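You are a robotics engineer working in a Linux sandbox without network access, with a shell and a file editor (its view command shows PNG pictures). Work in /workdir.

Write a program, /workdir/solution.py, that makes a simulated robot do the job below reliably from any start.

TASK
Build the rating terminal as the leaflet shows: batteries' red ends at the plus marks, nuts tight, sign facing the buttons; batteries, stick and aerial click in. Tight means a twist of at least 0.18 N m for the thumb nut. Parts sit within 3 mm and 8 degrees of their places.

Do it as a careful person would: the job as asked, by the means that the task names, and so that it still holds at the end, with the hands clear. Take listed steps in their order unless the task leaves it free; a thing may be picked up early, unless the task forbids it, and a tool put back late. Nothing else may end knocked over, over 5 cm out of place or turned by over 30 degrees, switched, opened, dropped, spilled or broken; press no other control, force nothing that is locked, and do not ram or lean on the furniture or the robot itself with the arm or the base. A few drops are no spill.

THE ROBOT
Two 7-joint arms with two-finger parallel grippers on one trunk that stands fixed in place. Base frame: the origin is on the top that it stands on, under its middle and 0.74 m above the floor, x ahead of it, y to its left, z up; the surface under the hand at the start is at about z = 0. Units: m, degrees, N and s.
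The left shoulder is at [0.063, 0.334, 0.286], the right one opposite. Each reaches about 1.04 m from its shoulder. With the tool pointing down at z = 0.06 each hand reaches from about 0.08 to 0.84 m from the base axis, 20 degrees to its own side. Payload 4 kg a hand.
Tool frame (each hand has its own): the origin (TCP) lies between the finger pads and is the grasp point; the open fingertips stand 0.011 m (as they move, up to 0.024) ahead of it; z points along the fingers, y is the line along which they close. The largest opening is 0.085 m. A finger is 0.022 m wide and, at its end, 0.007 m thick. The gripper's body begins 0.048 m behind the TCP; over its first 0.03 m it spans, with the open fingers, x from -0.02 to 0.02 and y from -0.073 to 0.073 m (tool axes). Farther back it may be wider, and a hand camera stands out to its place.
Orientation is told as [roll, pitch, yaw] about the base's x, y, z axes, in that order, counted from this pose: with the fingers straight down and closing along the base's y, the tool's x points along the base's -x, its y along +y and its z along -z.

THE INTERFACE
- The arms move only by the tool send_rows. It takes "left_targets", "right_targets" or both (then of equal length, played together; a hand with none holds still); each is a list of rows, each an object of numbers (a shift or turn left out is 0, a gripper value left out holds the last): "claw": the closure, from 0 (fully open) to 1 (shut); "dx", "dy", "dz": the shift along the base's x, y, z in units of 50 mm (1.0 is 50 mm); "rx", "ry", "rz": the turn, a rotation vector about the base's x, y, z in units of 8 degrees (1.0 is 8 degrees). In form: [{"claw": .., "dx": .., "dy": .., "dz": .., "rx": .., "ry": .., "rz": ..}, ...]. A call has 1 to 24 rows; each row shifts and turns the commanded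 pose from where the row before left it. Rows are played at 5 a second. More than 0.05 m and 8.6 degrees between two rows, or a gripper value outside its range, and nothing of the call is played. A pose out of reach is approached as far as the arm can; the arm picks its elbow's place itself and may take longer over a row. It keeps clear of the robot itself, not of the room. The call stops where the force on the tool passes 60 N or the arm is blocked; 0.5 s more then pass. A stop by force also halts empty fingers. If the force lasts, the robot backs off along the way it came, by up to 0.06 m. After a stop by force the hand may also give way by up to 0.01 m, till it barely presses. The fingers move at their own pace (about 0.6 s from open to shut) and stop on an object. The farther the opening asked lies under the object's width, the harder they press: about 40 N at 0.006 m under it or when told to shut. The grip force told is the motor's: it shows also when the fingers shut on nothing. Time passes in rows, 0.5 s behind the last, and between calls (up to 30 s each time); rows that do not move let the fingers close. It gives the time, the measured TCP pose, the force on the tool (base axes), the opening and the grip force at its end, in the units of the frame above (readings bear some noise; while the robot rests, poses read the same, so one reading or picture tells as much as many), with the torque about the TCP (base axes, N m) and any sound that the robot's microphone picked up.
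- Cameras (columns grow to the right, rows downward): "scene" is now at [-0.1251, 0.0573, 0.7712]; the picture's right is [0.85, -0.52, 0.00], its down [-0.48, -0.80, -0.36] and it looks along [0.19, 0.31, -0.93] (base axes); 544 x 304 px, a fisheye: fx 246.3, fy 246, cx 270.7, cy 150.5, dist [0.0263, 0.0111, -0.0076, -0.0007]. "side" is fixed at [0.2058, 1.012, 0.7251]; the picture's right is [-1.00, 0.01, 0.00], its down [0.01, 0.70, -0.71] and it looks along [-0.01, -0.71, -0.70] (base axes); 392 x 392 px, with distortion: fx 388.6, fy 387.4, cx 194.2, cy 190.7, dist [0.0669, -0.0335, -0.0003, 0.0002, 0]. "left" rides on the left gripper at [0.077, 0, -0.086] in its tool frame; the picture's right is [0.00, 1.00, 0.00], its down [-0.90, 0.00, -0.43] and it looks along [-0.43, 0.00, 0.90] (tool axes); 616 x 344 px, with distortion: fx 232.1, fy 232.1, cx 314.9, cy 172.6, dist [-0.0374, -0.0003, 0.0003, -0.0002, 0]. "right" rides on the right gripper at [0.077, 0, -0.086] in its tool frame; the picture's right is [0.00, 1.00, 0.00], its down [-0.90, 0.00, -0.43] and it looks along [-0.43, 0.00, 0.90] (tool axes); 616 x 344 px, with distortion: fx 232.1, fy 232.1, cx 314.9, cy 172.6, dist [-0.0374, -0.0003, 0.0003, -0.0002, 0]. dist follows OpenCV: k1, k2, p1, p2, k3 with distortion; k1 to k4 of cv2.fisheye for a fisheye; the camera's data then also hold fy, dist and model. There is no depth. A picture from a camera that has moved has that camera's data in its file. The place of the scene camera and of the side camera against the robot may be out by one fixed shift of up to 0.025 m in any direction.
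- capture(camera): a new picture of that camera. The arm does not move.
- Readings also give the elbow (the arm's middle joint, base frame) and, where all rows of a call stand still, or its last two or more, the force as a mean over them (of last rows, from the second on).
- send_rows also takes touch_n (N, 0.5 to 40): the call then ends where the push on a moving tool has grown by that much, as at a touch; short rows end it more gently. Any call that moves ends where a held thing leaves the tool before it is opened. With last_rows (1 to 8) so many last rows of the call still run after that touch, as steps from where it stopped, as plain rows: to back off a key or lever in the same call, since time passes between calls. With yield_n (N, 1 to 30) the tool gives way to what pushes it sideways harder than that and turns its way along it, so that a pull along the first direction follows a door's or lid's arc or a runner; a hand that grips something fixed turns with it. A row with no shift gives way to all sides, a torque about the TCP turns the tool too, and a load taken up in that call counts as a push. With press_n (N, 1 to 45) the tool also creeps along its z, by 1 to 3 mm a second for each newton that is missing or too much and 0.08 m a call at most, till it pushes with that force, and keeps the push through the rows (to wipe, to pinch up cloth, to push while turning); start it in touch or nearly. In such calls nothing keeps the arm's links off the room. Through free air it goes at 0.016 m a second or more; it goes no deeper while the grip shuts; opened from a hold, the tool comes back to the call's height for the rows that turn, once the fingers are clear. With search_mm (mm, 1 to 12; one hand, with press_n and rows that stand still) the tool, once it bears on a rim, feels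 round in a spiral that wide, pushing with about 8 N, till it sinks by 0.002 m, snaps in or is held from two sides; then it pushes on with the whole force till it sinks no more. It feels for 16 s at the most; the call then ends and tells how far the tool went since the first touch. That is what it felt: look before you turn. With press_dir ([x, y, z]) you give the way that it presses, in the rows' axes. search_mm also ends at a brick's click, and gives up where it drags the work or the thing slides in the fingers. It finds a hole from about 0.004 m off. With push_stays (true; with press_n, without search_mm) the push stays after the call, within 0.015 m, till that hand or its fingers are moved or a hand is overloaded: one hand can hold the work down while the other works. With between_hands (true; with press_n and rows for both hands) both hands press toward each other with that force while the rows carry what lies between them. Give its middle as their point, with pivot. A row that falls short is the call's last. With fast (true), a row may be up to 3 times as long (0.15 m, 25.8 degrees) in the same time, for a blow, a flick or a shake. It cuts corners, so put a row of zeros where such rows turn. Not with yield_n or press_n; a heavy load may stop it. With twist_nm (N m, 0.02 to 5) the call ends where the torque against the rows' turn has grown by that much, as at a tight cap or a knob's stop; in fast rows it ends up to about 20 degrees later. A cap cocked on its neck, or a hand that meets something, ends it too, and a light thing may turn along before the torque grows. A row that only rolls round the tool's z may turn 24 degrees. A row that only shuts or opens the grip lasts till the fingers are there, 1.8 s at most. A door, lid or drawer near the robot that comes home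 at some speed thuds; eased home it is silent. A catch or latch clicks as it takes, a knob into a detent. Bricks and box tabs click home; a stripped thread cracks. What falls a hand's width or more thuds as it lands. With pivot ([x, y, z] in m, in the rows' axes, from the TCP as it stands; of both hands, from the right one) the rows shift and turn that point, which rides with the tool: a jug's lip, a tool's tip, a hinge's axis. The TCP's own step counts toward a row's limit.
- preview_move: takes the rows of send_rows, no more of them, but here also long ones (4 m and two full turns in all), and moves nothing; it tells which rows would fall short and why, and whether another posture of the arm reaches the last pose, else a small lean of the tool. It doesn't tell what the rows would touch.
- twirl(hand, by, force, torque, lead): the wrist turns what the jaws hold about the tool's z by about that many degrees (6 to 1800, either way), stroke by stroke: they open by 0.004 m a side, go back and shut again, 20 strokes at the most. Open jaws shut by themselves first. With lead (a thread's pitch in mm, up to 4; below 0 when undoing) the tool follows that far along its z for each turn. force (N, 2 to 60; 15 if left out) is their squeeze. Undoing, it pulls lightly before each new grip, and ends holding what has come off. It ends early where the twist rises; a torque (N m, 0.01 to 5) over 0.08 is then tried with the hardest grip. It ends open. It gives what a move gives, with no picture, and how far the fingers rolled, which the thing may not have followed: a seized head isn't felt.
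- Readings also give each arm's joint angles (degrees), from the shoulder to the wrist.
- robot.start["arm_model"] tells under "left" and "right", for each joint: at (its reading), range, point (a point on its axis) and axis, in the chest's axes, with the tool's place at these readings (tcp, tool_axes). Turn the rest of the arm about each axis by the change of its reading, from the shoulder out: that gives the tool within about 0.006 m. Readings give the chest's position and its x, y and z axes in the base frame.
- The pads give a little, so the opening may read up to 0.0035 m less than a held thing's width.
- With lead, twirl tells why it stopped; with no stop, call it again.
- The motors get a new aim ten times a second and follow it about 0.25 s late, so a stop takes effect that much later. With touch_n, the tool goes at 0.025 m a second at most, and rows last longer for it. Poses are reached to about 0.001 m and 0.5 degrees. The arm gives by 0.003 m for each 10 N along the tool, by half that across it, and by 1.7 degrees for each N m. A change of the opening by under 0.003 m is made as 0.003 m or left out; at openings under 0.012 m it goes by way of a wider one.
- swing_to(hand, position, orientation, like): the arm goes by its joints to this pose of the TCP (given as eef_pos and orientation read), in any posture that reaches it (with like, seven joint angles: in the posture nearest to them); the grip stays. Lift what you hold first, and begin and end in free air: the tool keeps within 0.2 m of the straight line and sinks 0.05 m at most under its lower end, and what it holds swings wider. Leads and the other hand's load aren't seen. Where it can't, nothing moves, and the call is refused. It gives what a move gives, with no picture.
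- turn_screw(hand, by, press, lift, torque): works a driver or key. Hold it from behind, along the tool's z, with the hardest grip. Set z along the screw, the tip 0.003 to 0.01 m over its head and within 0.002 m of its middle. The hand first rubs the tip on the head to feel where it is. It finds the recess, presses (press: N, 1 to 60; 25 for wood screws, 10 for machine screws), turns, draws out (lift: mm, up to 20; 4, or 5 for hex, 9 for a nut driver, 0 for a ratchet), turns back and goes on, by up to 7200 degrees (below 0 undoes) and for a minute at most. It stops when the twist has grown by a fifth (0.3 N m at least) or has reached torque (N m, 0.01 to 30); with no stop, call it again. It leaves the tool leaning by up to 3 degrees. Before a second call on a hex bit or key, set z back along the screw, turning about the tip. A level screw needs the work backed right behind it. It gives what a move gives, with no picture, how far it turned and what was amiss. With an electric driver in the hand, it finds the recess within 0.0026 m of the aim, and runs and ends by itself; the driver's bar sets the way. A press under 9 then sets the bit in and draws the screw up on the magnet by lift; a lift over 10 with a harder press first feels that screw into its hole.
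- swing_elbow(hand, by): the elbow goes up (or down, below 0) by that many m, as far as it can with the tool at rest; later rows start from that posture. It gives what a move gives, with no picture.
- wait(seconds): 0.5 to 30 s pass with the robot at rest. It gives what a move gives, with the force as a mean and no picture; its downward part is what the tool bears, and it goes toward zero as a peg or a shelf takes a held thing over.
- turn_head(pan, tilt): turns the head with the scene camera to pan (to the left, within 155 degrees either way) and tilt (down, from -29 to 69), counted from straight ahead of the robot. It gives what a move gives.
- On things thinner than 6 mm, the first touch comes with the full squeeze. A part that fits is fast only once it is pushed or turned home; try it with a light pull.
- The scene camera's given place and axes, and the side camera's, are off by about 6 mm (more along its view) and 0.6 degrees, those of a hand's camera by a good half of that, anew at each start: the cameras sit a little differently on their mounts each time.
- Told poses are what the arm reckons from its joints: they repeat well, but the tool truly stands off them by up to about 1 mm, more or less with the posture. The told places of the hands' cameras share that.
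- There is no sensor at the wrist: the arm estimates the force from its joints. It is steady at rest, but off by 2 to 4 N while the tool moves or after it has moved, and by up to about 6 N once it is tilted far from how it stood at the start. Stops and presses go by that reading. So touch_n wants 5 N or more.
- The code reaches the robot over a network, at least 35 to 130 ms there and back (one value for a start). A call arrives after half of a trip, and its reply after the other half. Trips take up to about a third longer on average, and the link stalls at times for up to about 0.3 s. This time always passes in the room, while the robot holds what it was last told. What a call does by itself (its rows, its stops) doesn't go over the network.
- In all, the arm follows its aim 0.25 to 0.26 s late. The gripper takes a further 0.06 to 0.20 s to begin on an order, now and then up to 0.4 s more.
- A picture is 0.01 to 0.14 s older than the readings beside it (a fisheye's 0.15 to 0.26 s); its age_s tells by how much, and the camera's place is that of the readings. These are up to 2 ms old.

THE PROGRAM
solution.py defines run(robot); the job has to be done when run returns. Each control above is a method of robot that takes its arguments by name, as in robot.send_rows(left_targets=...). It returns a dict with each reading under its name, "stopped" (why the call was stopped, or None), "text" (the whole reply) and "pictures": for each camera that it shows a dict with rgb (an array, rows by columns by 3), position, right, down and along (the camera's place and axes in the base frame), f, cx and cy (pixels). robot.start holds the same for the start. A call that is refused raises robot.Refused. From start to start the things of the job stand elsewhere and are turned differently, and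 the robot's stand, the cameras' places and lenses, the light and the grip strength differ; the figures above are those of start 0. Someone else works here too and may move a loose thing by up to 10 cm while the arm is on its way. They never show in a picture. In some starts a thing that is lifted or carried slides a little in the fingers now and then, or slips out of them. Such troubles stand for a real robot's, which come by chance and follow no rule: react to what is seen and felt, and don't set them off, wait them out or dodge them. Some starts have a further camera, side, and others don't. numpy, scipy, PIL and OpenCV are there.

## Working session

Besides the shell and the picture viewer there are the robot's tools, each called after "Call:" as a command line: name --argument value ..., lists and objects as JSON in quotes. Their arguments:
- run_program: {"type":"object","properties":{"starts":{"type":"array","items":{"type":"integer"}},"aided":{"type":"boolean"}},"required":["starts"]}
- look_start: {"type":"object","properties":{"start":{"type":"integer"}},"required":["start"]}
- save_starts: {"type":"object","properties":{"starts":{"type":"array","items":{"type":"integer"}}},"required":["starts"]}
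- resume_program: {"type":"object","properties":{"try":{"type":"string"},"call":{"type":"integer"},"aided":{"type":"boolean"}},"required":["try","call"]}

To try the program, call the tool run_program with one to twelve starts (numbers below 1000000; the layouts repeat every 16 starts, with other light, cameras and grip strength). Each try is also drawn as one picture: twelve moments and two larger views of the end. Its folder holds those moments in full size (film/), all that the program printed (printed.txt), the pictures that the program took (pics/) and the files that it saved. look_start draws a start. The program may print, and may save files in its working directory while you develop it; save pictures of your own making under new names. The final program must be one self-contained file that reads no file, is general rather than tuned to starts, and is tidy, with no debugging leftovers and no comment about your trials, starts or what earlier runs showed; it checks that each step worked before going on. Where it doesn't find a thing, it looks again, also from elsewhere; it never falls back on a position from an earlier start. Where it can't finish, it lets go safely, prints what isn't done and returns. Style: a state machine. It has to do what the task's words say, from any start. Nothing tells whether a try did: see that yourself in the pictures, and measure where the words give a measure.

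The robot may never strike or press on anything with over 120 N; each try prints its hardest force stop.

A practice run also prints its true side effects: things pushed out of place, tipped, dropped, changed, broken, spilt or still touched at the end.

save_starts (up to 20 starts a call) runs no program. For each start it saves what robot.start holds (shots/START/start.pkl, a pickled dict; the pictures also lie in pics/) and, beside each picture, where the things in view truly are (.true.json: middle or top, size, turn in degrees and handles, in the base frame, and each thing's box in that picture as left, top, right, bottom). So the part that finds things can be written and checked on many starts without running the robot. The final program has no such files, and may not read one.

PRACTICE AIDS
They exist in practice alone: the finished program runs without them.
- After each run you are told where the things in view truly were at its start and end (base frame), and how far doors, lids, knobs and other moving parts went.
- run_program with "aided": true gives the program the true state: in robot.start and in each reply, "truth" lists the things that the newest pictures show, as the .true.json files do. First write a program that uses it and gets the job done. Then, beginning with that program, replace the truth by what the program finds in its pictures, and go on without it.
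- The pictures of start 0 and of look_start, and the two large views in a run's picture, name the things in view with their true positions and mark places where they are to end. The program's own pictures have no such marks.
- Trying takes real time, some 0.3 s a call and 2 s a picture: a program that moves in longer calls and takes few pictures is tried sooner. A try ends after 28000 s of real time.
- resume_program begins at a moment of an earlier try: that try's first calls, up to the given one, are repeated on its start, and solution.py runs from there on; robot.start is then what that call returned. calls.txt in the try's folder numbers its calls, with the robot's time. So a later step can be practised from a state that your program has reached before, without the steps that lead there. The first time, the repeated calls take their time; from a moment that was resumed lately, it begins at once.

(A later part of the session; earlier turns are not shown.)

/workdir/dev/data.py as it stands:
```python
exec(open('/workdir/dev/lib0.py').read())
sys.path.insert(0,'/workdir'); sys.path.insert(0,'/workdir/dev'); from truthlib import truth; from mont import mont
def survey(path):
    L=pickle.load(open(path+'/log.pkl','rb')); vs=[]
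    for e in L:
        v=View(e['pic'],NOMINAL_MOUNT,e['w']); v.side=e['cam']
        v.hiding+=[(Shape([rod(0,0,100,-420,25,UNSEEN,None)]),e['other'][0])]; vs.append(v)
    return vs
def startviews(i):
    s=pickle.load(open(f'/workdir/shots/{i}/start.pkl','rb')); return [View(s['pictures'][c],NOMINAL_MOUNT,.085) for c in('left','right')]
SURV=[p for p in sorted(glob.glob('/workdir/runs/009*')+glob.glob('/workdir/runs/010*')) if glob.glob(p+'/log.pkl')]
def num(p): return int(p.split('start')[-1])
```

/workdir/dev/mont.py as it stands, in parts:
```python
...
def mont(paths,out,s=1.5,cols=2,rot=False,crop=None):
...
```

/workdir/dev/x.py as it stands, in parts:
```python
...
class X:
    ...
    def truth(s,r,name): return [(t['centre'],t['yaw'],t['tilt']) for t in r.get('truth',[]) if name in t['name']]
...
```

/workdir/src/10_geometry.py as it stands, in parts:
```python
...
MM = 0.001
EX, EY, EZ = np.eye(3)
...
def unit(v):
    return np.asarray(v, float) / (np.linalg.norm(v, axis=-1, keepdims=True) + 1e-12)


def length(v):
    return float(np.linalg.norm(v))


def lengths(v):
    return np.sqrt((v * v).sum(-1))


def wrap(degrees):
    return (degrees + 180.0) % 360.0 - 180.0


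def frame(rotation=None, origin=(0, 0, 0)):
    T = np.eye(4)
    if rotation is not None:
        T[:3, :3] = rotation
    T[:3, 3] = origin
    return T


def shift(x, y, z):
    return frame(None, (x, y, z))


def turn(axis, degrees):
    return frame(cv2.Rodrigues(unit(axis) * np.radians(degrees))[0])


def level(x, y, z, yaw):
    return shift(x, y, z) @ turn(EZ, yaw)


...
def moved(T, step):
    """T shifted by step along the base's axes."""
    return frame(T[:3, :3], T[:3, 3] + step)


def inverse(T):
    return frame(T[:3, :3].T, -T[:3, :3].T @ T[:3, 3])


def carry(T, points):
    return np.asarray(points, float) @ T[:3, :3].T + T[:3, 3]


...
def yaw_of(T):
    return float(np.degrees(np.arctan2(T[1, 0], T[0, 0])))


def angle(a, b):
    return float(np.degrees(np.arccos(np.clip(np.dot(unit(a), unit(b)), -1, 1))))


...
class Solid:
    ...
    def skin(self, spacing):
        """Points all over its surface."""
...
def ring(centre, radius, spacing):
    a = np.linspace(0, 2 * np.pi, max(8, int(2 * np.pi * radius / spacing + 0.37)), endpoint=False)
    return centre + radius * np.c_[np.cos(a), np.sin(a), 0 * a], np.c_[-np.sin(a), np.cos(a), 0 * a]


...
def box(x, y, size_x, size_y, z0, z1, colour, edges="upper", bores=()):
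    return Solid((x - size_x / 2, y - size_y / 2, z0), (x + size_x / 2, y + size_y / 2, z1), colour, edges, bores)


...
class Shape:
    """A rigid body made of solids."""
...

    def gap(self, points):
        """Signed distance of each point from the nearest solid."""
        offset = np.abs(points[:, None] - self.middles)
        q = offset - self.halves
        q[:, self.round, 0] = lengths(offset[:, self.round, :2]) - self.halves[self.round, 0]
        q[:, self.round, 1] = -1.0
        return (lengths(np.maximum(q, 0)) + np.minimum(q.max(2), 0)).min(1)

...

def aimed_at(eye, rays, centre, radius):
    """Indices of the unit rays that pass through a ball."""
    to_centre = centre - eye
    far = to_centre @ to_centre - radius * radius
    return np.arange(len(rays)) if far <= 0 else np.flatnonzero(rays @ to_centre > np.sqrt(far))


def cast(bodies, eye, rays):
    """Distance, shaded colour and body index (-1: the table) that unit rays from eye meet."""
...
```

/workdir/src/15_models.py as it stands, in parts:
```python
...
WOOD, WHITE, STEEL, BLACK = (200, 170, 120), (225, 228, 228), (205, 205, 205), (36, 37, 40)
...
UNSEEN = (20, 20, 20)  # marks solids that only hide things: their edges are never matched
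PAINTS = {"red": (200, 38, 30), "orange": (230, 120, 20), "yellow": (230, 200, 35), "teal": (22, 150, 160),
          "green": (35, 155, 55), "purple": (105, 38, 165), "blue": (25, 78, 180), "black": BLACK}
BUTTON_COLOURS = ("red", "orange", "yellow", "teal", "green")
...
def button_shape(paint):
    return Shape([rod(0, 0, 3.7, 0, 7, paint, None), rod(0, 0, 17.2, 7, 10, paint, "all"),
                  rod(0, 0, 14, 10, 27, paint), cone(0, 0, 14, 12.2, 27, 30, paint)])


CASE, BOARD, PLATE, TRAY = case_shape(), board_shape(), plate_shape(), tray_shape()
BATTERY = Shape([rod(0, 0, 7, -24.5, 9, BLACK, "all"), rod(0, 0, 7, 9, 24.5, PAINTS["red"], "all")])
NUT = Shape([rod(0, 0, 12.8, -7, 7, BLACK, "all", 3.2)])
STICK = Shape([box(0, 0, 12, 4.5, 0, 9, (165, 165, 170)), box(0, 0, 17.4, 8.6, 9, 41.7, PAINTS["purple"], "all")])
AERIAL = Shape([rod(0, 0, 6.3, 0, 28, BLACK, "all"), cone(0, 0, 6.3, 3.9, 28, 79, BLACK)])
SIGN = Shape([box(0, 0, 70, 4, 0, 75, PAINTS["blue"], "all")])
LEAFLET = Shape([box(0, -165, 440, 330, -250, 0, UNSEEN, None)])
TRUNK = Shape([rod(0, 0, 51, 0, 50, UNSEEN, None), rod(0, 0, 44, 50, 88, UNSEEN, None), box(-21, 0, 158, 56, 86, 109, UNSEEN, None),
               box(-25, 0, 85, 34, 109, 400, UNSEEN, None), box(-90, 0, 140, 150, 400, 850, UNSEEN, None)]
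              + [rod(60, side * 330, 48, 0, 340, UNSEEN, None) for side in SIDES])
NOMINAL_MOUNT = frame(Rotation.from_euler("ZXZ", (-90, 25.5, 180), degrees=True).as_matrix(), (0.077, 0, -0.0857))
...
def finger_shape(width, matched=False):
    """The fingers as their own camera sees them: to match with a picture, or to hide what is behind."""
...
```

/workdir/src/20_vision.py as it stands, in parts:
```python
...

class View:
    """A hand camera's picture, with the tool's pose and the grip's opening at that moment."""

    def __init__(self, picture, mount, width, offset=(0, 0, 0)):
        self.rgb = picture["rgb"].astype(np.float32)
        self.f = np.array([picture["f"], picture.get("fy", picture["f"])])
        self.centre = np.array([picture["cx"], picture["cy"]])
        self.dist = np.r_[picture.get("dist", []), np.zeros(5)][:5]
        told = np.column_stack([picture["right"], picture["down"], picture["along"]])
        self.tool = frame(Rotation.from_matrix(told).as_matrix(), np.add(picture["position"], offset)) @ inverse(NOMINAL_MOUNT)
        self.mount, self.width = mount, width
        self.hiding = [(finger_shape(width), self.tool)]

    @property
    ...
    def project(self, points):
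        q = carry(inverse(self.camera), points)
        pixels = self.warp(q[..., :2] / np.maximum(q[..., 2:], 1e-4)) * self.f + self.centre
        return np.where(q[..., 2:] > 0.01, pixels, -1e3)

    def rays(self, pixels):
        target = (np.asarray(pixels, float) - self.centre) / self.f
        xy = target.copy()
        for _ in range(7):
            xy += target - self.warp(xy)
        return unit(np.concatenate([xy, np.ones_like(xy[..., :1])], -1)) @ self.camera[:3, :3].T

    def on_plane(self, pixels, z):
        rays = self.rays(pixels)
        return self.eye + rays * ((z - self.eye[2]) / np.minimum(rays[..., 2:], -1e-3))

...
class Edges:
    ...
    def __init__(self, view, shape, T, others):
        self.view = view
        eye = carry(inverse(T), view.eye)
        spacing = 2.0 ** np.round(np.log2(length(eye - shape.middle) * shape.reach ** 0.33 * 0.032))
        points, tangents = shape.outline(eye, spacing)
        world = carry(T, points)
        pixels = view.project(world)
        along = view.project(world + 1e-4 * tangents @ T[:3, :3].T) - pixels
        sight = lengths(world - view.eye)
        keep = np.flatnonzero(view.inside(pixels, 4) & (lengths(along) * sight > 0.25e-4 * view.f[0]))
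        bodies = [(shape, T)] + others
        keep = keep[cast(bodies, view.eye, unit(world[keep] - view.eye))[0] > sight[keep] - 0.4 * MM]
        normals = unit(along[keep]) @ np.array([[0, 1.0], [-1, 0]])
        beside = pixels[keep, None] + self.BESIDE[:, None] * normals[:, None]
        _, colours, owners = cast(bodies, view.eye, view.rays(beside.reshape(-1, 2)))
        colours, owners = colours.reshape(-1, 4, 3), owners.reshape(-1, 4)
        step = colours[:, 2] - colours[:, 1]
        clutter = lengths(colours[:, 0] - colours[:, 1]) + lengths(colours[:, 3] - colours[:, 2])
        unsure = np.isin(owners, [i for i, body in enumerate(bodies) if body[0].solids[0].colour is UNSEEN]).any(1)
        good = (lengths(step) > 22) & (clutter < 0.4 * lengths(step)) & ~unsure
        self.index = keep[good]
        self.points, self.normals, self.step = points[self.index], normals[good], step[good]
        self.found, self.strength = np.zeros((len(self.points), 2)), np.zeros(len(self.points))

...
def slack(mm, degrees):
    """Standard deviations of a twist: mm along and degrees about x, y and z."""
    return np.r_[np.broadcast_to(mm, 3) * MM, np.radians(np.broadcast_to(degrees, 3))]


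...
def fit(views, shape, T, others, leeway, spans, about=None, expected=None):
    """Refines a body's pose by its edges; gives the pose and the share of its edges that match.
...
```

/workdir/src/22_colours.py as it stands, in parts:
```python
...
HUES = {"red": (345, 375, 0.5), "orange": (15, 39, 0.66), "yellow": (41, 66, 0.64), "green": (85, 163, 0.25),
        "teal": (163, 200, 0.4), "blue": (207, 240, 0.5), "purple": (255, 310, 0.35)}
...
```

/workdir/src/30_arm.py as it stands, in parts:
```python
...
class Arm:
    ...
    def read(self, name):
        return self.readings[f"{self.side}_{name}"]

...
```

View /workdir/v/a.png

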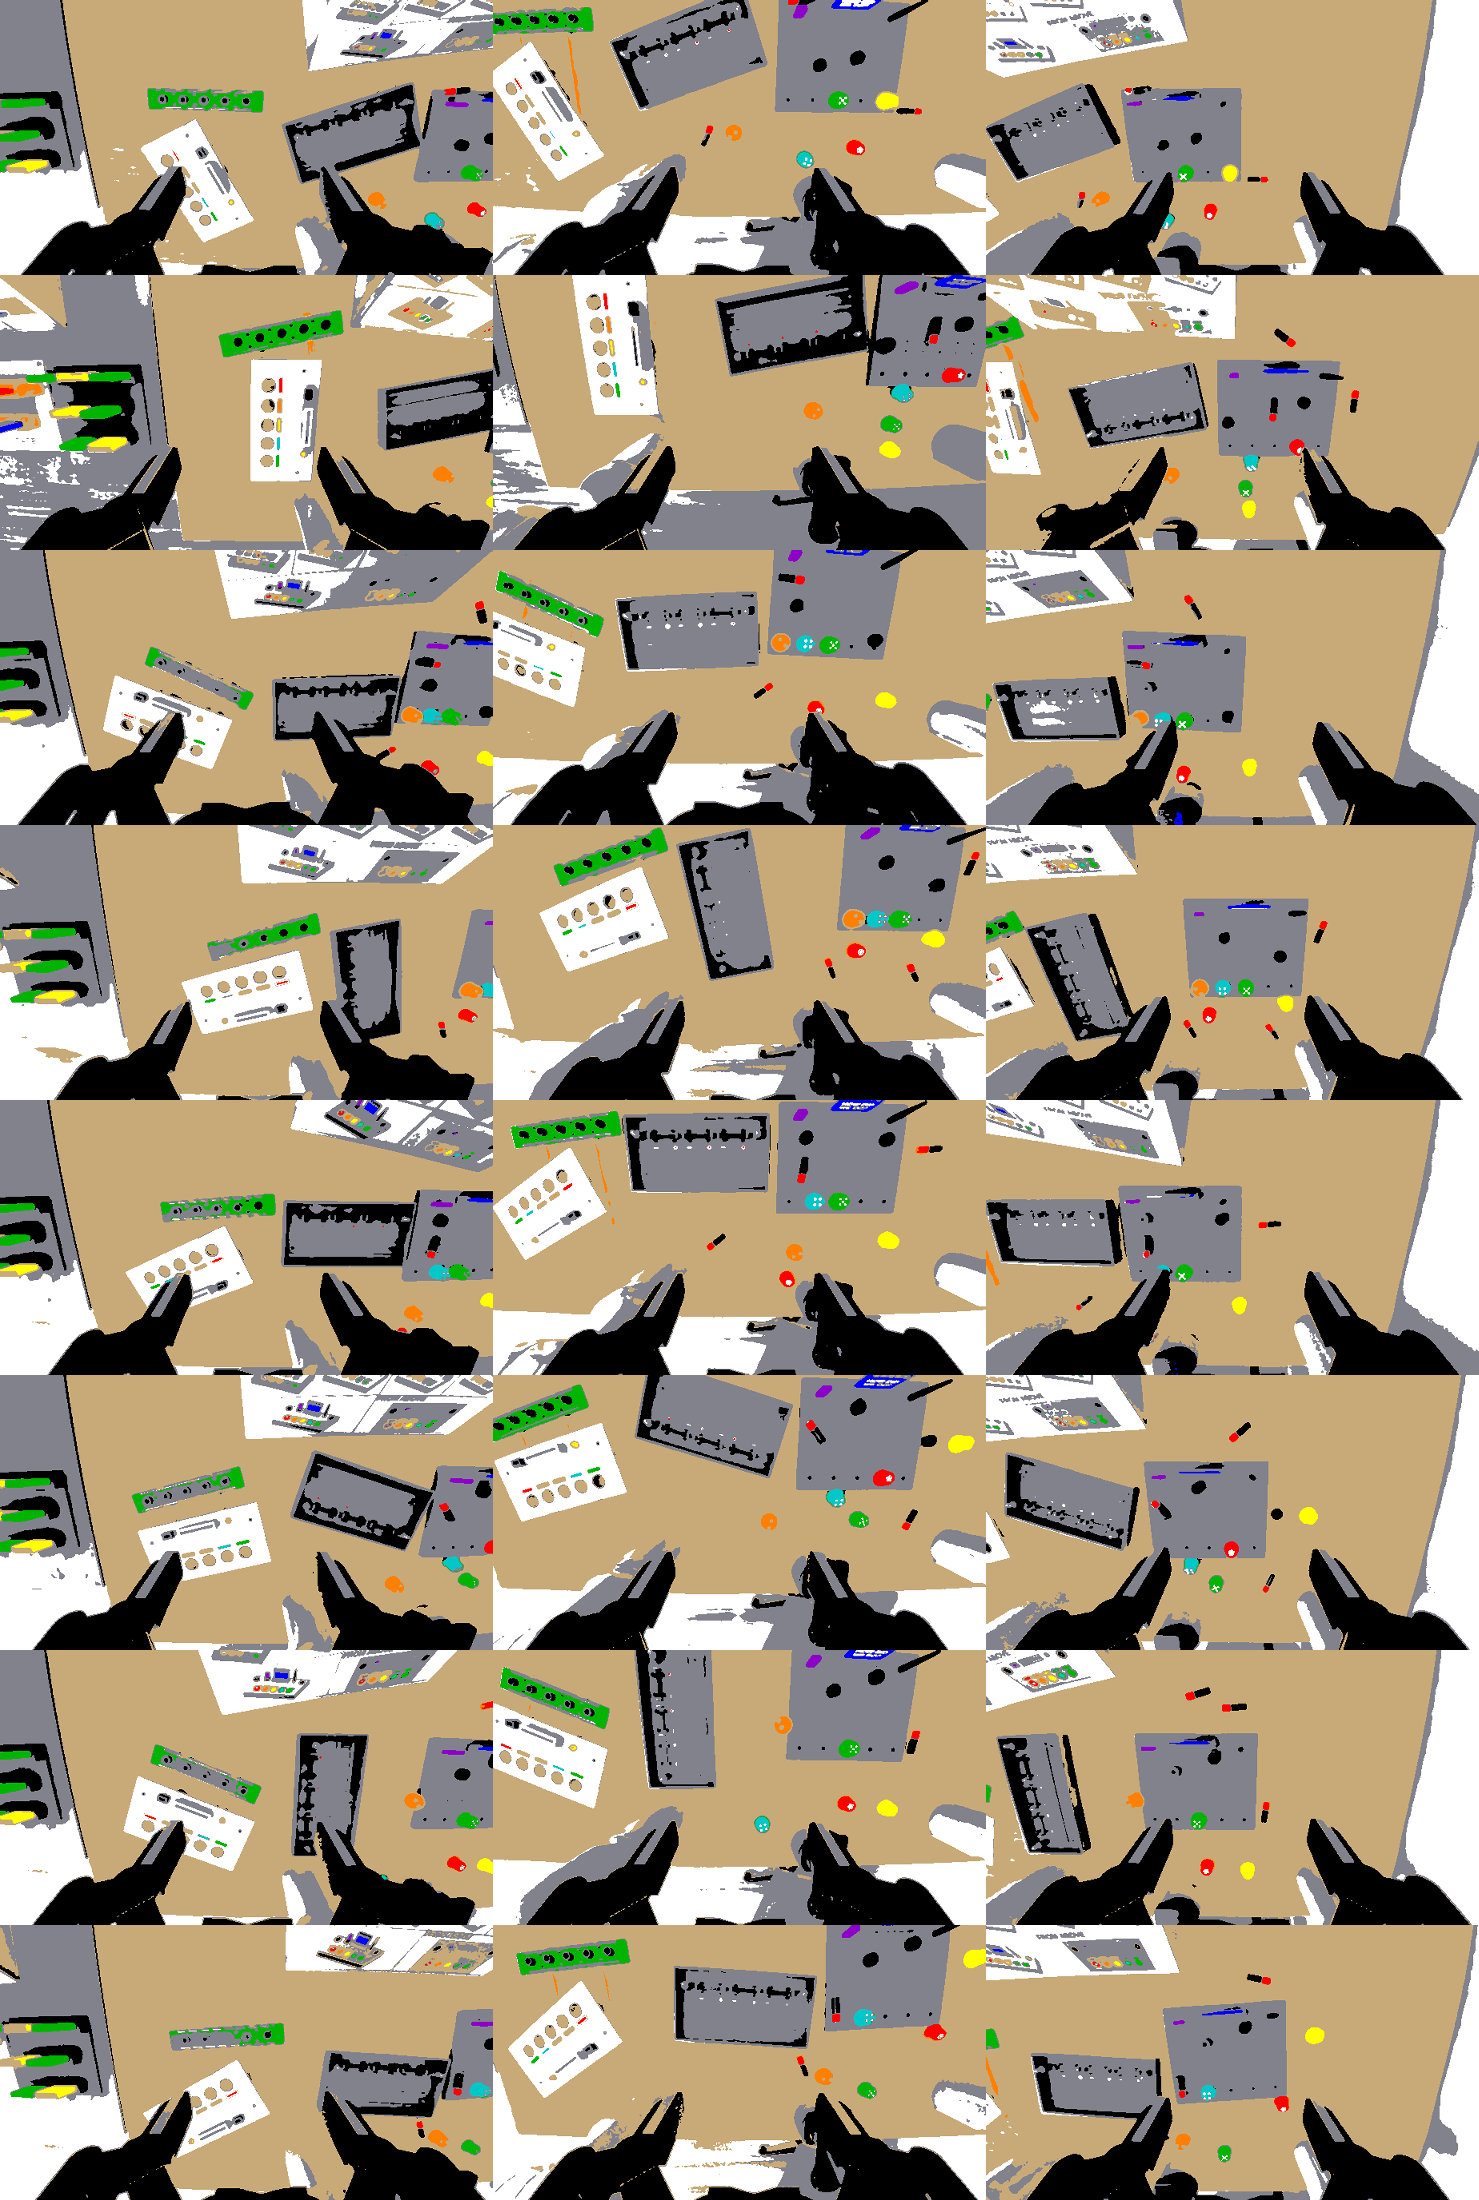

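```bash
cd /workdir; cat > dev/l1.py <<'E'
exec(open('/workdir/dev/data.py').read())
vs=survey('runs/009_start16')
f=lambda k,x,y:np.array([x/1.25,y/1.25])
A=vs[2].on_plane(f(2,296,541-430),0); B=vs[2].on_plane(f(2,621,495-430),0)
A2=vs[6].on_plane(f(6,158,1405-1290),0); B2=vs[6].on_plane(f(6,474,1353-1290),0)
print(A,B,A2,B2,length(A-B),length(A2-B2))
# side edge direction from planes through two views
def plane(v,p,q): return unit(np.cross(*v.rays(np.array([p,q]))))
d=unit(np.cross(plane(vs[2],f(2,296,111),f(2,224,0)),plane(vs[1],f(1,1254-770,110),f(1,1268-770,0)))); print(d,np.degrees(np.arccos(abs(d[2]))))
print(vs[0].on_plane(f(0,660,114),0),vs[0].on_plane(f(0,660,0),0))
vs=survey('runs/009_start22')
A=vs[2].on_plane(f(2,358,511-430),0); B=vs[2].on_plane(f(2,675,533-430),0); print(A,B,length(A-B))
s=pickle.load(open('shots/6/start.pkl','rb')); print(s['pictures'].keys())
mont(['shots/0/pics/000_scene.png','shots/6/pics/000_scene.png','shots/0/pics/000_left.png','shots/6/pics/000_right.png'],'v/a.png',1.3,2)
E
python dev/l1.py
```

```text
[0.433 0.369 0.   ] [ 0.492 -0.055  0.   ] [0.43  0.375 0.   ] [ 0.491 -0.044  0.   ] 0.4281346132973776 0.4230223270425569
[-0.608 -0.174 -0.774] 39.24327572645452
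[0.433 0.361 0.   ] [0.572 0.384 0.   ]
[0.47  0.286 0.   ] [ 0.448 -0.141  0.   ] 0.42763168305185384
dict_keys(['scene', 'right', 'left', 'side'])
```

View /workdir/v/a.png

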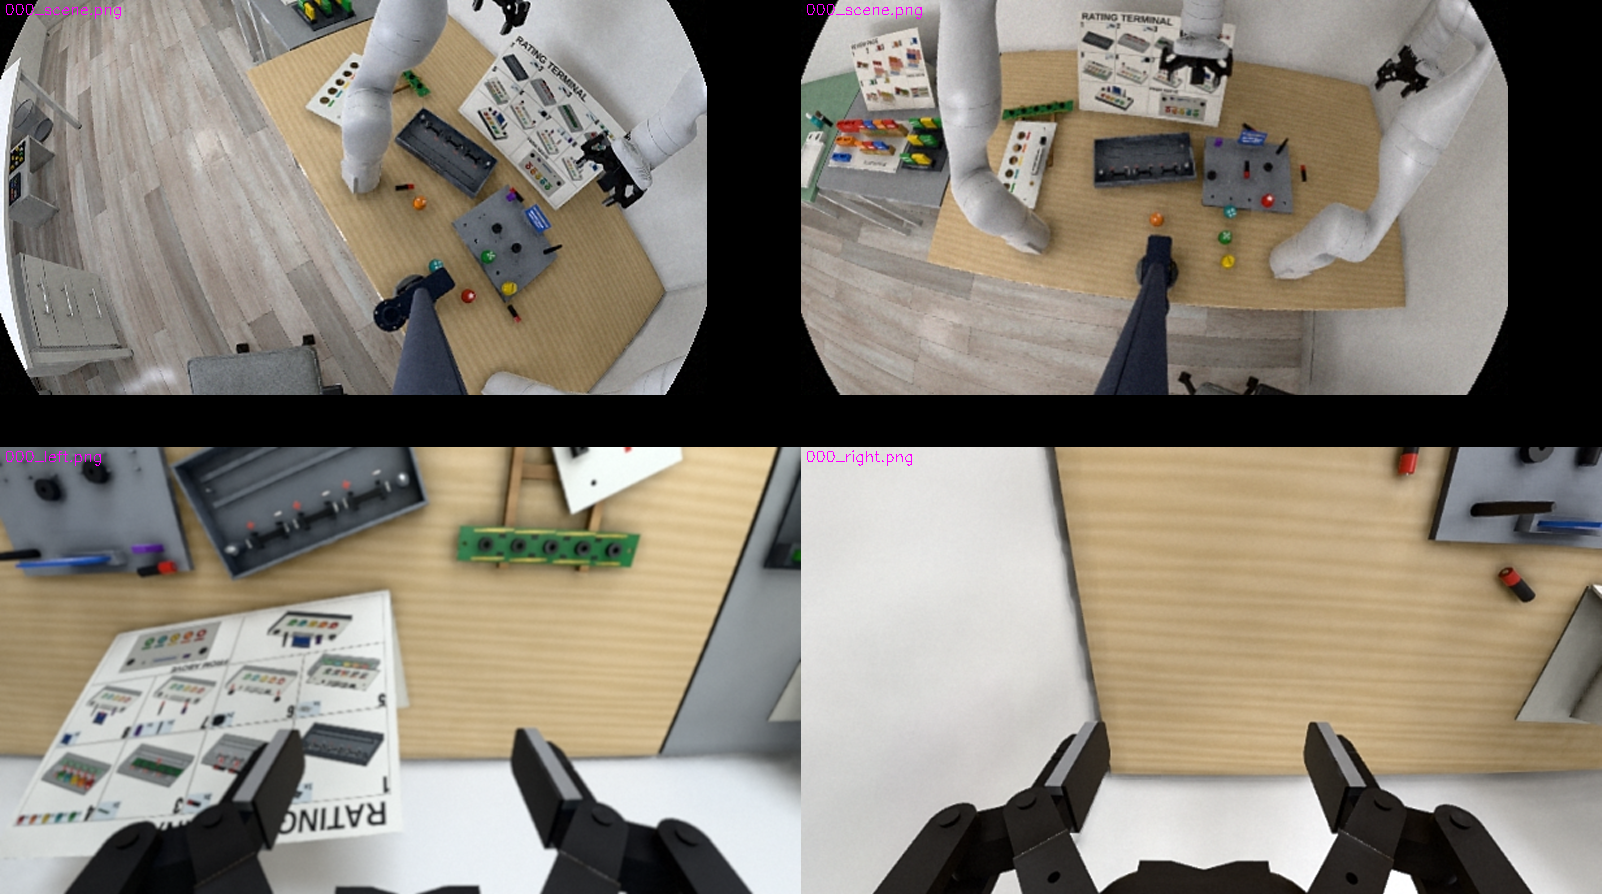

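```bash
cd /workdir; cat > dev/l1.py <<'E'
exec(open('/workdir/dev/data.py').read())
v=startviews(0)[0]; f=lambda x,y:np.array([x/1.3,(y-447)/1.3])
A=v.on_plane(f(390,591),0); B=v.on_plane(f(116,633),0); print(A,B,length(A-B),v.on_plane(f(409,706),0))
u=unit(A-B); r=v.rays(f(402,831)); t=((A-v.eye)@u)/(r@u); P=v.eye+t*r; print(P,length(P-A),angle(P-A,EZ))
E
python dev/l1.py
```

```text
[0.439 0.367 0.   ] [ 0.498 -0.06   0.   ] 0.4310604259959219 [0.629 0.394 0.   ]
[0.59  0.388 0.26 ] 0.3017905076719883 30.39408750802911
```

```bash
cd /workdir; rm src/22_colours.py; python - <<'E'
import re
p='src/15_models.py'; s=open(p).read()
s=s.replace('LEAFLET = Shape([box(0, -165, 440, 330, -250, 0, UNSEEN, None)])',
 'LEAFLET = Shape([box(0, 75 + 6.5 * k, 434, 194 - 13 * k, 22.5 * k, 22.5 * k + 22.5, UNSEEN, None) for k in range(12)])\nWALL = Shape([box(0, -100, 3000, 200, 0, 1500, UNSEEN, None)])')
open(p,'w').write(s)
p='src/20_vision.py'; s=open(p).read()
s=s.replace('''class View:
    """A hand camera's picture, with the tool's pose and the grip's opening at that moment."""

    def __init__(self, picture, mount, width, offset=(0, 0, 0)):
''','''HUES = {"red": (0, 15, 0.5), "orange": (27, 12, 0.66), "yellow": (53, 13, 0.64), "green": (124, 39, 0.2),
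        "teal": (182, 19, 0.4), "blue": (223, 17, 0.48), "purple": (280, 28, 0.35)}  # hue, spread, least saturation


def ramp(x, middle, spread):
    return np.clip(0.5 + (x - middle) / (2 * spread), 0, 1)


def evened(rgb):
    """The picture with the colour cast and the exposure that make the table's wood look as usual."""
    hue, saturation, value = np.moveaxis(cv2.cvtColor(rgb[::4, ::4].copy(), cv2.COLOR_RGB2HSV), -1, 0)
    wood = rgb[::4, ::4][(hue > 20) & (hue < 55) & (saturation > 0.22) & (saturation < 0.6) & (value > 70)]
    if len(wood) < 400:
        return rgb
    gains = (WOOD / np.median(wood, 0)).astype(np.float32)
    return rgb * gains.mean() * (gains / gains.mean()) ** 0.7


def tones(rgb):
    """For each tone, how much of it each pixel has (0 to 1)."""
    hue, saturation, value = np.moveaxis(cv2.cvtColor(rgb, cv2.COLOR_RGB2HSV), -1, 0)
    chroma = saturation * value
    shares = {name: ramp(-np.abs(wrap(hue - middle)), -spread, 3) * ramp(saturation, least, 0.07) * ramp(chroma, 75 * least + 6, 8)
              for name, (middle, spread, least) in HUES.items()}
    shares["wood"] = ramp(-np.abs(hue - 38), -24, 4) * ramp(saturation, 0.2, 0.07)
    plain = ramp(-chroma, -42, 10)
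    around = cv2.morphologyEx(value, cv2.MORPH_CLOSE, np.ones((61, 61), np.uint8))
    shares["black"] = plain * ramp(-value / np.clip(around, 80, 150), -0.6, 0.15)
    shares["white"] = ramp(-saturation, -0.22, 0.07) * ramp(value, 172, 22)
    shares["grey"] = (1 - shares["wood"]) * (1 - shares["white"]) * (1 - shares["green"])
    shares["any"] = 1 - shares["wood"]
    return shares


class View:
    """A hand camera's picture, with the tool's pose and the grip's opening at that moment."""

    def __init__(self, picture, mount, width, offset=(0, 0, 0)):
''')
s=s.replace('''        self.tool = frame(Rotation.from_matrix(told).as_matrix(), np.add(picture["position"], offset)) @ inverse(NOMINAL_MOUNT)
        self.mount, self.width = mount, width
        self.hiding = [(finger_shape(width), self.tool)]
''','''        self.told = frame(Rotation.from_matrix(told).as_matrix(), picture["position"]) @ inverse(NOMINAL_MOUNT)
        self.mount, self.width, self.offset = mount, width, offset
        self.fingers, self.other_arm = finger_shape(width), []

    @functools.cached_property
    def tones(self):
        return tones(evened(cv2.GaussianBlur(self.rgb, (0, 0), 0.7)))

    @property
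    def tool(self):
        return moved(self.told, self.offset)

    @property
    def hiding(self):
        return [(self.fingers, self.tool)] + self.other_arm
''')
open(p,'w').write(s)
E
sed -i "s/v.hiding+=\[/v.other_arm=[/" dev/data.py
cat > src/25_finding.py <<'E'


# --------------------------------------------------------------------------- finding things

CELL = 0.004
GRID = np.stack(np.meshgrid(np.arange(-0.06, 0.7, CELL), np.arange(-0.8, 1.12, CELL), [0.0], indexing="ij"), -1)[:, :, 0]


def lookup(image, pixels, outside):
    pixels = np.asarray(pixels, np.float32)
    return cv2.remap(image, pixels[..., 0], pixels[..., 1], cv2.INTER_LINEAR, borderValue=outside)


class Evidence:
    """What some views show beyond the bodies that are known already."""

    def __init__(self, views, known):
        self.views, self.known = views, known
        self.depths, self.expected, self.maps = [], [], {}
        for view in views:
            rows, columns = view.rgb.shape[:2]
            pixels = np.stack(np.meshgrid(np.arange(0.5, columns, 2), np.arange(0.5, rows, 2)), -1)
            bodies = known + view.hiding
            depth, colour, owner = cast(bodies, view.eye, view.rays(pixels.reshape(-1, 2)))
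            depth[np.isin(owner, unseen(bodies))] = 0
            depth = cv2.erode(depth.reshape(pixels.shape[:2]).astype(np.float32), np.ones((2, 2), np.uint8))
            self.depths.append(cv2.resize(depth, (columns, rows), interpolation=cv2.INTER_NEAREST))
            self.expected.append(tones(colour.reshape(*pixels.shape[:2], 3).astype(np.float32)))

    def map(self, tone):
        """For each view: 1 where it has the tone unexpectedly, -1 where it lacks it, 0 where that tells nothing."""
        if tone not in self.maps:
            self.maps[tone] = []
            for view, expected in zip(self.views, self.expected):
                usual = cv2.resize(cv2.dilate(expected[tone], np.ones((3, 3), np.uint8)), view.rgb.shape[1::-1])
                printed = 0.7 * view.tones["white"] if tone in HUES else 0
                self.maps[tone].append(np.minimum(2 * view.tones[tone] - 1 + printed, 1 - usual).astype(np.float32))
        return self.maps[tone]

    def votes(self, points, tone):
        """The sum of the views' votes (-1 to 1 each) for this tone at each point, and how many see the point."""
        total, count = np.zeros(points.shape[:-1]), np.zeros(points.shape[:-1])
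        for view, depth, image in zip(self.views, self.depths, self.map(tone)):
            pixels = view.project(points)
            seen = lookup(depth, pixels, 0) > lengths(points - view.eye) - 4 * MM
            total += lookup(image, pixels, 0) * seen
            count += seen
        return total, count

    def plan(self, tone, z, where):
        """The votes for a tone over the table's grid at height z, within a mask."""
        rows, columns = (slice(hits.min(), hits.max() + 1) for hits in np.nonzero(where))
        total, count = self.votes(GRID[rows, columns] + z * EZ, tone)
        plan = np.zeros(where.shape, np.float32)
        plan[rows, columns] = total / (count + 0.5)
        return plan * where

    def backing(self, shape, poses):
        """For each pose: how well (-1 to 1) the views show a small shape's colours where it would be."""
        total, count = 0, 0
        for tone, points in shape.tinted:
            votes, seen = self.votes(np.einsum("nij,pj->npi", poses[:, :3, :3], points) + poses[:, None, :3, 3], tone)
            total, count = total + votes.sum(1), count + seen.sum(1) + 0.15 * len(points) * len(self.views)
        return total / count * 1.15

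    def best_views(self, point, count):
        """The views that have the point in plain sight, nearest first."""
        sights = [(length(point - view.eye), index) for index, view in enumerate(self.views)
                  if lookup(self.depths[index], view.project(point[None, None]), 0) > 0 and view.inside(view.project(point), 12)]
        return [self.views[index] for _, index in sorted(sights)[:count]]


def table_ends(evidence):
    """Where along y the table's wood ends, to the right and to the left."""
    total, count = evidence.votes(GRID[15:165:3], "any")
    bare = ((total < 0).sum(0) > 0.15 * (count > 0).sum(0)) | ((count > 0).sum(0) < 10)
    y = GRID[0, :, 1]
    return y[~bare & (y < -0.3)].max(initial=y[0]), y[~bare & (y > 0.65)].min(initial=y[-1])


def rectangles(plan, size, count):
    """The likeliest level poses (x, y, yaw up to a half turn) of a rectangle of votes that has others around it."""
    reach = int(np.hypot(*size) / 2 / CELL) + 6
    offsets = np.stack(np.meshgrid(*[np.arange(-reach, reach + 1) * CELL] * 2, [0.0], indexing="ij"), -1)[:, :, 0]
    yaws, scores = np.arange(0, 180, 3.0), []
    for yaw in yaws:
        beyond = (np.abs(carry(turn(EZ, -yaw), offsets)[..., :2]) - np.divide(size, 2)).max(-1)
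        inside, rim = ramp(-beyond, 0, CELL / 2), np.clip(-beyond / CELL, -1, 1) * (np.abs(beyond) < 4 * CELL)
        scores.append(cv2.filter2D(plan, -1, inside / inside.sum() / 2 + rim / np.abs(rim).sum(), borderType=cv2.BORDER_CONSTANT))
    scores = np.array(scores)
    for _ in range(count):
        k, i, j = np.unravel_index(scores.argmax(), scores.shape)
        if scores[k, i, j] > 0.35:
            yield level(*GRID[i, j], yaws[k])
        scores[np.abs(wrap(2 * (yaws - yaws[k]))) < 30, max(i - 5, 0):i + 6, max(j - 5, 0):j + 6] = 0


def find_flat(evidence, shape, tone, heights, leeway, where):
    """The pose of a large flat thing that lies at one of the heights, or None."""
    best, pose = 0.4, None
    for spot in rectangles(evidence.plan(tone, heights[0] + 0.01, where), (shape.hi - shape.lo)[:2], 3):
        views = evidence.best_views(spot[:3, 3], 3)
        for z, flip in itertools.product(heights if views else (), (0, 180)):
            T, quality = fit(views, shape, spot @ level(0, 0, z, flip), evidence.known, leeway, (7, 6, 5, 4, 3, 3, 2, 2, 2))
            if quality > best:
                best, pose = quality, T
        if best > 0.55:
            break
    return pose


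def find_leaflet(evidence, where):
    """The pose of the leaflet's stand, by the straight foot of its sheet."""
    plan = evidence.plan("any", 0, where & (GRID[..., 0] > 0.36))
    for spot in rectangles(plan, (0.43, 0.044), 1):
        return spot if spot[0, 1] > 0 else spot @ turn(EZ, 180)
    return None


def levels(bodies, spot):
    """The heights that something could rest on around a spot."""
    eye = np.r_[spot[:2], 1.0]
    points = np.concatenate([[spot], ring(spot, 0.012, 0.012)[0], ring(spot, 0.024, 0.024)[0]])
    rays = unit(points - eye)
    heights = np.round(1 + cast(bodies, eye, rays)[0] * rays[:, 2], 3)
    values, counts = np.unique(heights[heights < 0.06], return_counts=True)
    return values[np.argsort(-counts)[:2]] if len(values) else [0.0]


def resting(shape, attitude, spot, z):
    """The pose with this attitude that has the shape's middle over spot and its lowest point at z."""
    origin = np.r_[spot[:2], 0] - carry(attitude, shape.middle)
    return moved(attitude, np.r_[origin[:2], z - carry(attitude, shape.corners)[:, 2].min()])


def guesses(evidence, shape, attitudes, spot):
    """The ways of lying near a spot that the views back best."""
    poses = np.array([resting(shape, attitude, spot, z) for attitude in attitudes for z in levels(evidence.known, spot)])
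    for step, keep in ((6 * MM, 24), (3 * MM, 12), (1.5 * MM, 6), (0.8 * MM, 3)):
        moves = np.array([shift(x * step, y * step, 0) for x in (-1, 0, 1) for y in (-1, 0, 1)])
        tried = moves[None] @ poses[:, None]
        scores = evidence.backing(shape, tried.reshape(-1, 4, 4)).reshape(len(poses), -1)
        poses = tried[np.arange(len(poses)), scores.argmax(1)][np.argsort(-scores.max(1))[:keep]]
    return list(poses)


def confirm(evidence, shape, poses):
    """The best of some guesses for a small thing after refining them by its edges, and its merit (0 to 1)."""
    best, pose = 0, None
    for T, backing in zip(poses, evidence.backing(shape, np.array(poses))):
        views = evidence.best_views(carry(T, shape.middle), 3)
        if backing > 0 and views:
            T, quality = fit(views, shape, T, evidence.known, slack((4, 4, 1.5), (3, 3, 8)), (4, 3, 3, 2, 2, 1.5))
            merit = (quality + evidence.backing(shape, T[None])[0]) / 2
            if merit > best:
                best, pose = merit, T
    return pose, best


def find_small(evidence, shape, attitudes, where):
    """The pose of a small thing that lies somewhere within a mask, and its merit."""
    tone, points = shape.tinted[-1]
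    size = max(2, int(np.ptp(points, axis=0).mean() * 0.7 / CELL))
    heights = (0.007, 0.02, 0.033, 0.046)
    plans = np.array([cv2.blur(evidence.plan(tone, z, where), (size, size)) for z in heights])
    pose, best = None, 0
    for _ in range(6):
        k, i, j = np.unravel_index(plans.argmax(), plans.shape)
        if plans[k, i, j] < -0.3 or best > 0.68:
            break
        plans[:, max(i - 4, 0):i + 5, max(j - 4, 0):j + 5] = -1
        T, merit = confirm(evidence, shape, guesses(evidence, shape, attitudes, GRID[i, j] + heights[k] * EZ))
        if merit > best:
            pose, best = T, merit
    return pose, best
E
python - <<'E'
p='/workdir/src/10_geometry.py'; s=open(p).read()
s=s.replace('''    def gap(self, points):''','''    @functools.cached_property
    def tinted(self):
        """For each of its paints: points just under the surface that has it."""
        spacing = length(self.hi - self.lo) / 7
        skins = {name: [s.middle + 0.92 * (s.skin(spacing) - s.middle) for s in self.solids if s.colour == paint]
                 for name, paint in PAINTS.items()}
        return [(name, np.concatenate(skin)) for name, skin in skins.items() if skin][::-1]

    def gap(self, points):''')
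s=s.replace('''def aimed_at(''','''def unseen(bodies):
    return [index for index, (shape, _) in enumerate(bodies) if shape.solids[0].colour is UNSEEN]


def aimed_at(''')
open(p,'w').write(s)
p='/workdir/src/20_vision.py'; s=open(p).read()
s=s.replace("np.isin(owners, [i for i, body in enumerate(bodies) if body[0].solids[0].colour is UNSEEN])","np.isin(owners, unseen(bodies))")
open(p,'w').write(s)
p='/workdir/src/25_finding.py'; s=open(p).read()
s=s.replace('''def resting(shape, attitude, spot, z):
    """The pose with this attitude that has the shape's middle over spot and its lowest point at z."""
    origin = np.r_[spot[:2], 0] - carry(attitude, shape.middle)''','''def resting(shape, attitude, spot, z):
    """The pose with this attitude that has the shape's brightest part over spot and its lowest point at z."""
    origin = np.r_[spot[:2], 0] - carry(attitude, shape.tinted[-1][1].mean(0))''')
open(p,'w').write(s)
E
cat > dev/d1.py <<'E'
exec(open('/workdir/dev/data.py').read())
import time
def atts(tips,step=15,axes_=(EX,)): return [turn(EZ,y)@turn(a,t) for t in tips for a in axes_ for y in (np.arange(0,360,step) if t%180 else [0])]
NAMES=dict(zip(BUTTON_COLOURS,('one','two','three','four','five')))
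def cmp(tr,name,shape,T):
    if T is None: return 'NONE'
    c=carry(T,shape.middle); t=min([t for t in tr if name in t['name']],key=lambda t:length(c-t['centre']))
    return f"{np.round((c-t['centre'])*1e3).astype(int)} yaw{wrap(yaw_of(T)-t['yaw']):.0f} tip{angle(T[:3,2],EZ):.0f}/{t['tilt']}"
for p in SURV:
    if sys.argv[1:] and str(num(p)) not in sys.argv[1:]: continue
    t0=time.time(); vs=survey(p); tr=truth(num(p)%16); known=[(TRUNK,np.eye(4))]
    ev=Evidence(vs,known); ends=table_ends(ev); where=(GRID[...,1]>ends[0]+.01)&(GRID[...,1]<ends[1]-.01)
    print(num(p),np.round(ends,2),round(time.time()-t0,1))
    flat=slack((6,6,.3),(.1,.1,3))
    for name,shape,tone,hs,lw in(('tray',TRAY,'grey',[0],flat),('case',CASE,'grey',[0],flat),('plate',PLATE,'white',[.014],slack((6,6,2),(3,3,3))),('board',BOARD,'green',[.014],slack((6,6,2),(1,1,3)))):
        T=find_flat(ev,shape,tone,hs,lw,where); known=known+[(shape,T)]; ev=Evidence(vs,known)
        print('  ',name,cmp(tr,name,shape,T) if name!='tray' else (T[:3,3],yaw_of(T)),round(time.time()-t0,1))
    T=find_leaflet(ev,where); print('   leaflet',T[:3,3],yaw_of(T)); known=known+[(LEAFLET,T)]; ev=Evidence(vs,known)
    tray=known[1][1]
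    for name,shape,seat in(('sign',SIGN,shift(0,.087,.012)),('stick',STICK,shift(-.09,.075,.004)),('aerial',AERIAL,shift(.09,.075,.012))):
        T,m=confirm(ev,shape,[tray@seat]); print('  ',name,cmp(tr,name,shape,T),round(m,2)); known=known+[(shape,tray@seat if T is None else T)]
    for name,shape,a in [(NAMES[c],button_shape(PAINTS[c]),atts((0,27,80,180),30)) for c in BUTTON_COLOURS]+[('battery',BATTERY,atts((0,73,90,107,180)))]*3+[('nut',NUT,atts((0,20,90),30))]*2:
        ev=Evidence(vs,known); T,m=find_small(ev,shape,a,where); print('  ',name,cmp(tr,name,shape,T),round(m,2),round(time.time()-t0,1))
        if T is not None: known=known+[(shape,T)]
E
python dev/d1.py 16 22
```

```text
16 [-0.53  0.87] 0.7
   tray (array([ 0.294, -0.023, -0.001]), -89.87577992481755) 1.8
   case [ 1 -1  0] yaw-0 tip0/0 3.0
   plate [ 2 -1  1] yaw-0 tip1/0 4.1
   board [ 2 -2 -1] yaw-180 tip1/0 5.3
   leaflet [0.484 0.164 0.   ] -81.00000000027903
   sign NONE 0
   stick [ 1 -2  0] yaw-3 tip2/0 0.5
   aerial [-1  2 -3] yaw-24 tip1/0 0.8
   one [3 3 1] yaw138 tip26/0 0.62 8.1
   two [ 3 -3  0] yaw-116 tip26/0 0.63 9.8
   three [-1  3 -4] yaw90 tip2/0 0.69 10.8
   four [ 2 -1 -1] yaw-72 tip174/0 0.44 12.6
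   five [0 0 5] yaw141 tip18/0 0.77 13.6
   battery [ 0  3 -5] yaw90 tip94/0 0.56 15.7
   battery [0 1 2] yaw89 tip72/0 0.53 17.8
   battery [ 1 -1  0] yaw89 tip89/100 0.52 20.0
   nut [0 1 3] yaw40 tip90/0 0.65 21.8
   nut [1 0 6] yaw-49 tip90/3 0.58 23.5
22 [-0.74  0.68] 0.6
   tray (array([ 0.297, -0.223,  0.   ]), -90.47244291325123) 1.7
   case [4 4 0] yaw-1 tip0/0 3.1
   plate [4 4 4] yaw-0 tip0/0 4.4
   board [4 3 4] yaw-0 tip0/0 5.6Traceback (most recent call last):
  File "/workdir/dev/d1.py", line 18, in <module>
    T=find_leaflet(ev,where); print('   leaflet',T[:3,3],yaw_of(T)); known=known+[(LEAFLET,T)]; ev=Evidence(vs,known)
                                                 ~^^^^^^
TypeError: 'NoneType' object is not subscriptable
```

```bash
cd /workdir; cat > dev/d2.py <<'E'
exec(open('/workdir/dev/data.py').read())
ims=[]
for p in SURV:
    vs=survey(p); ev=Evidence(vs,[(TRUNK,np.eye(4))]); pl=ev.plan('any',0,np.ones(GRID.shape[:2],bool))
    ims.append((pl[::-1,::-1]*127+128).astype(np.uint8)); print(num(p),table_ends(ev))
mont(ims,'v/a.png',1,3)
E
python dev/d2.py
```

```text
16 (np.float64(-0.5319999999999998), np.float64(0.8720000000000014))
22 (np.float64(-0.744), np.float64(0.6840000000000013))
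33 (np.float64(-0.5479999999999998), np.float64(0.8760000000000014))
34 (np.float64(-0.6319999999999999), np.float64(0.7720000000000014))
36 (np.float64(-0.5399999999999998), np.float64(0.8680000000000014))
37 (np.float64(-0.5999999999999999), np.float64(0.8280000000000014))
39 (np.float64(-0.5439999999999998), np.float64(0.8760000000000014))
40 (np.float64(-0.6359999999999999), np.float64(0.7680000000000013))
```

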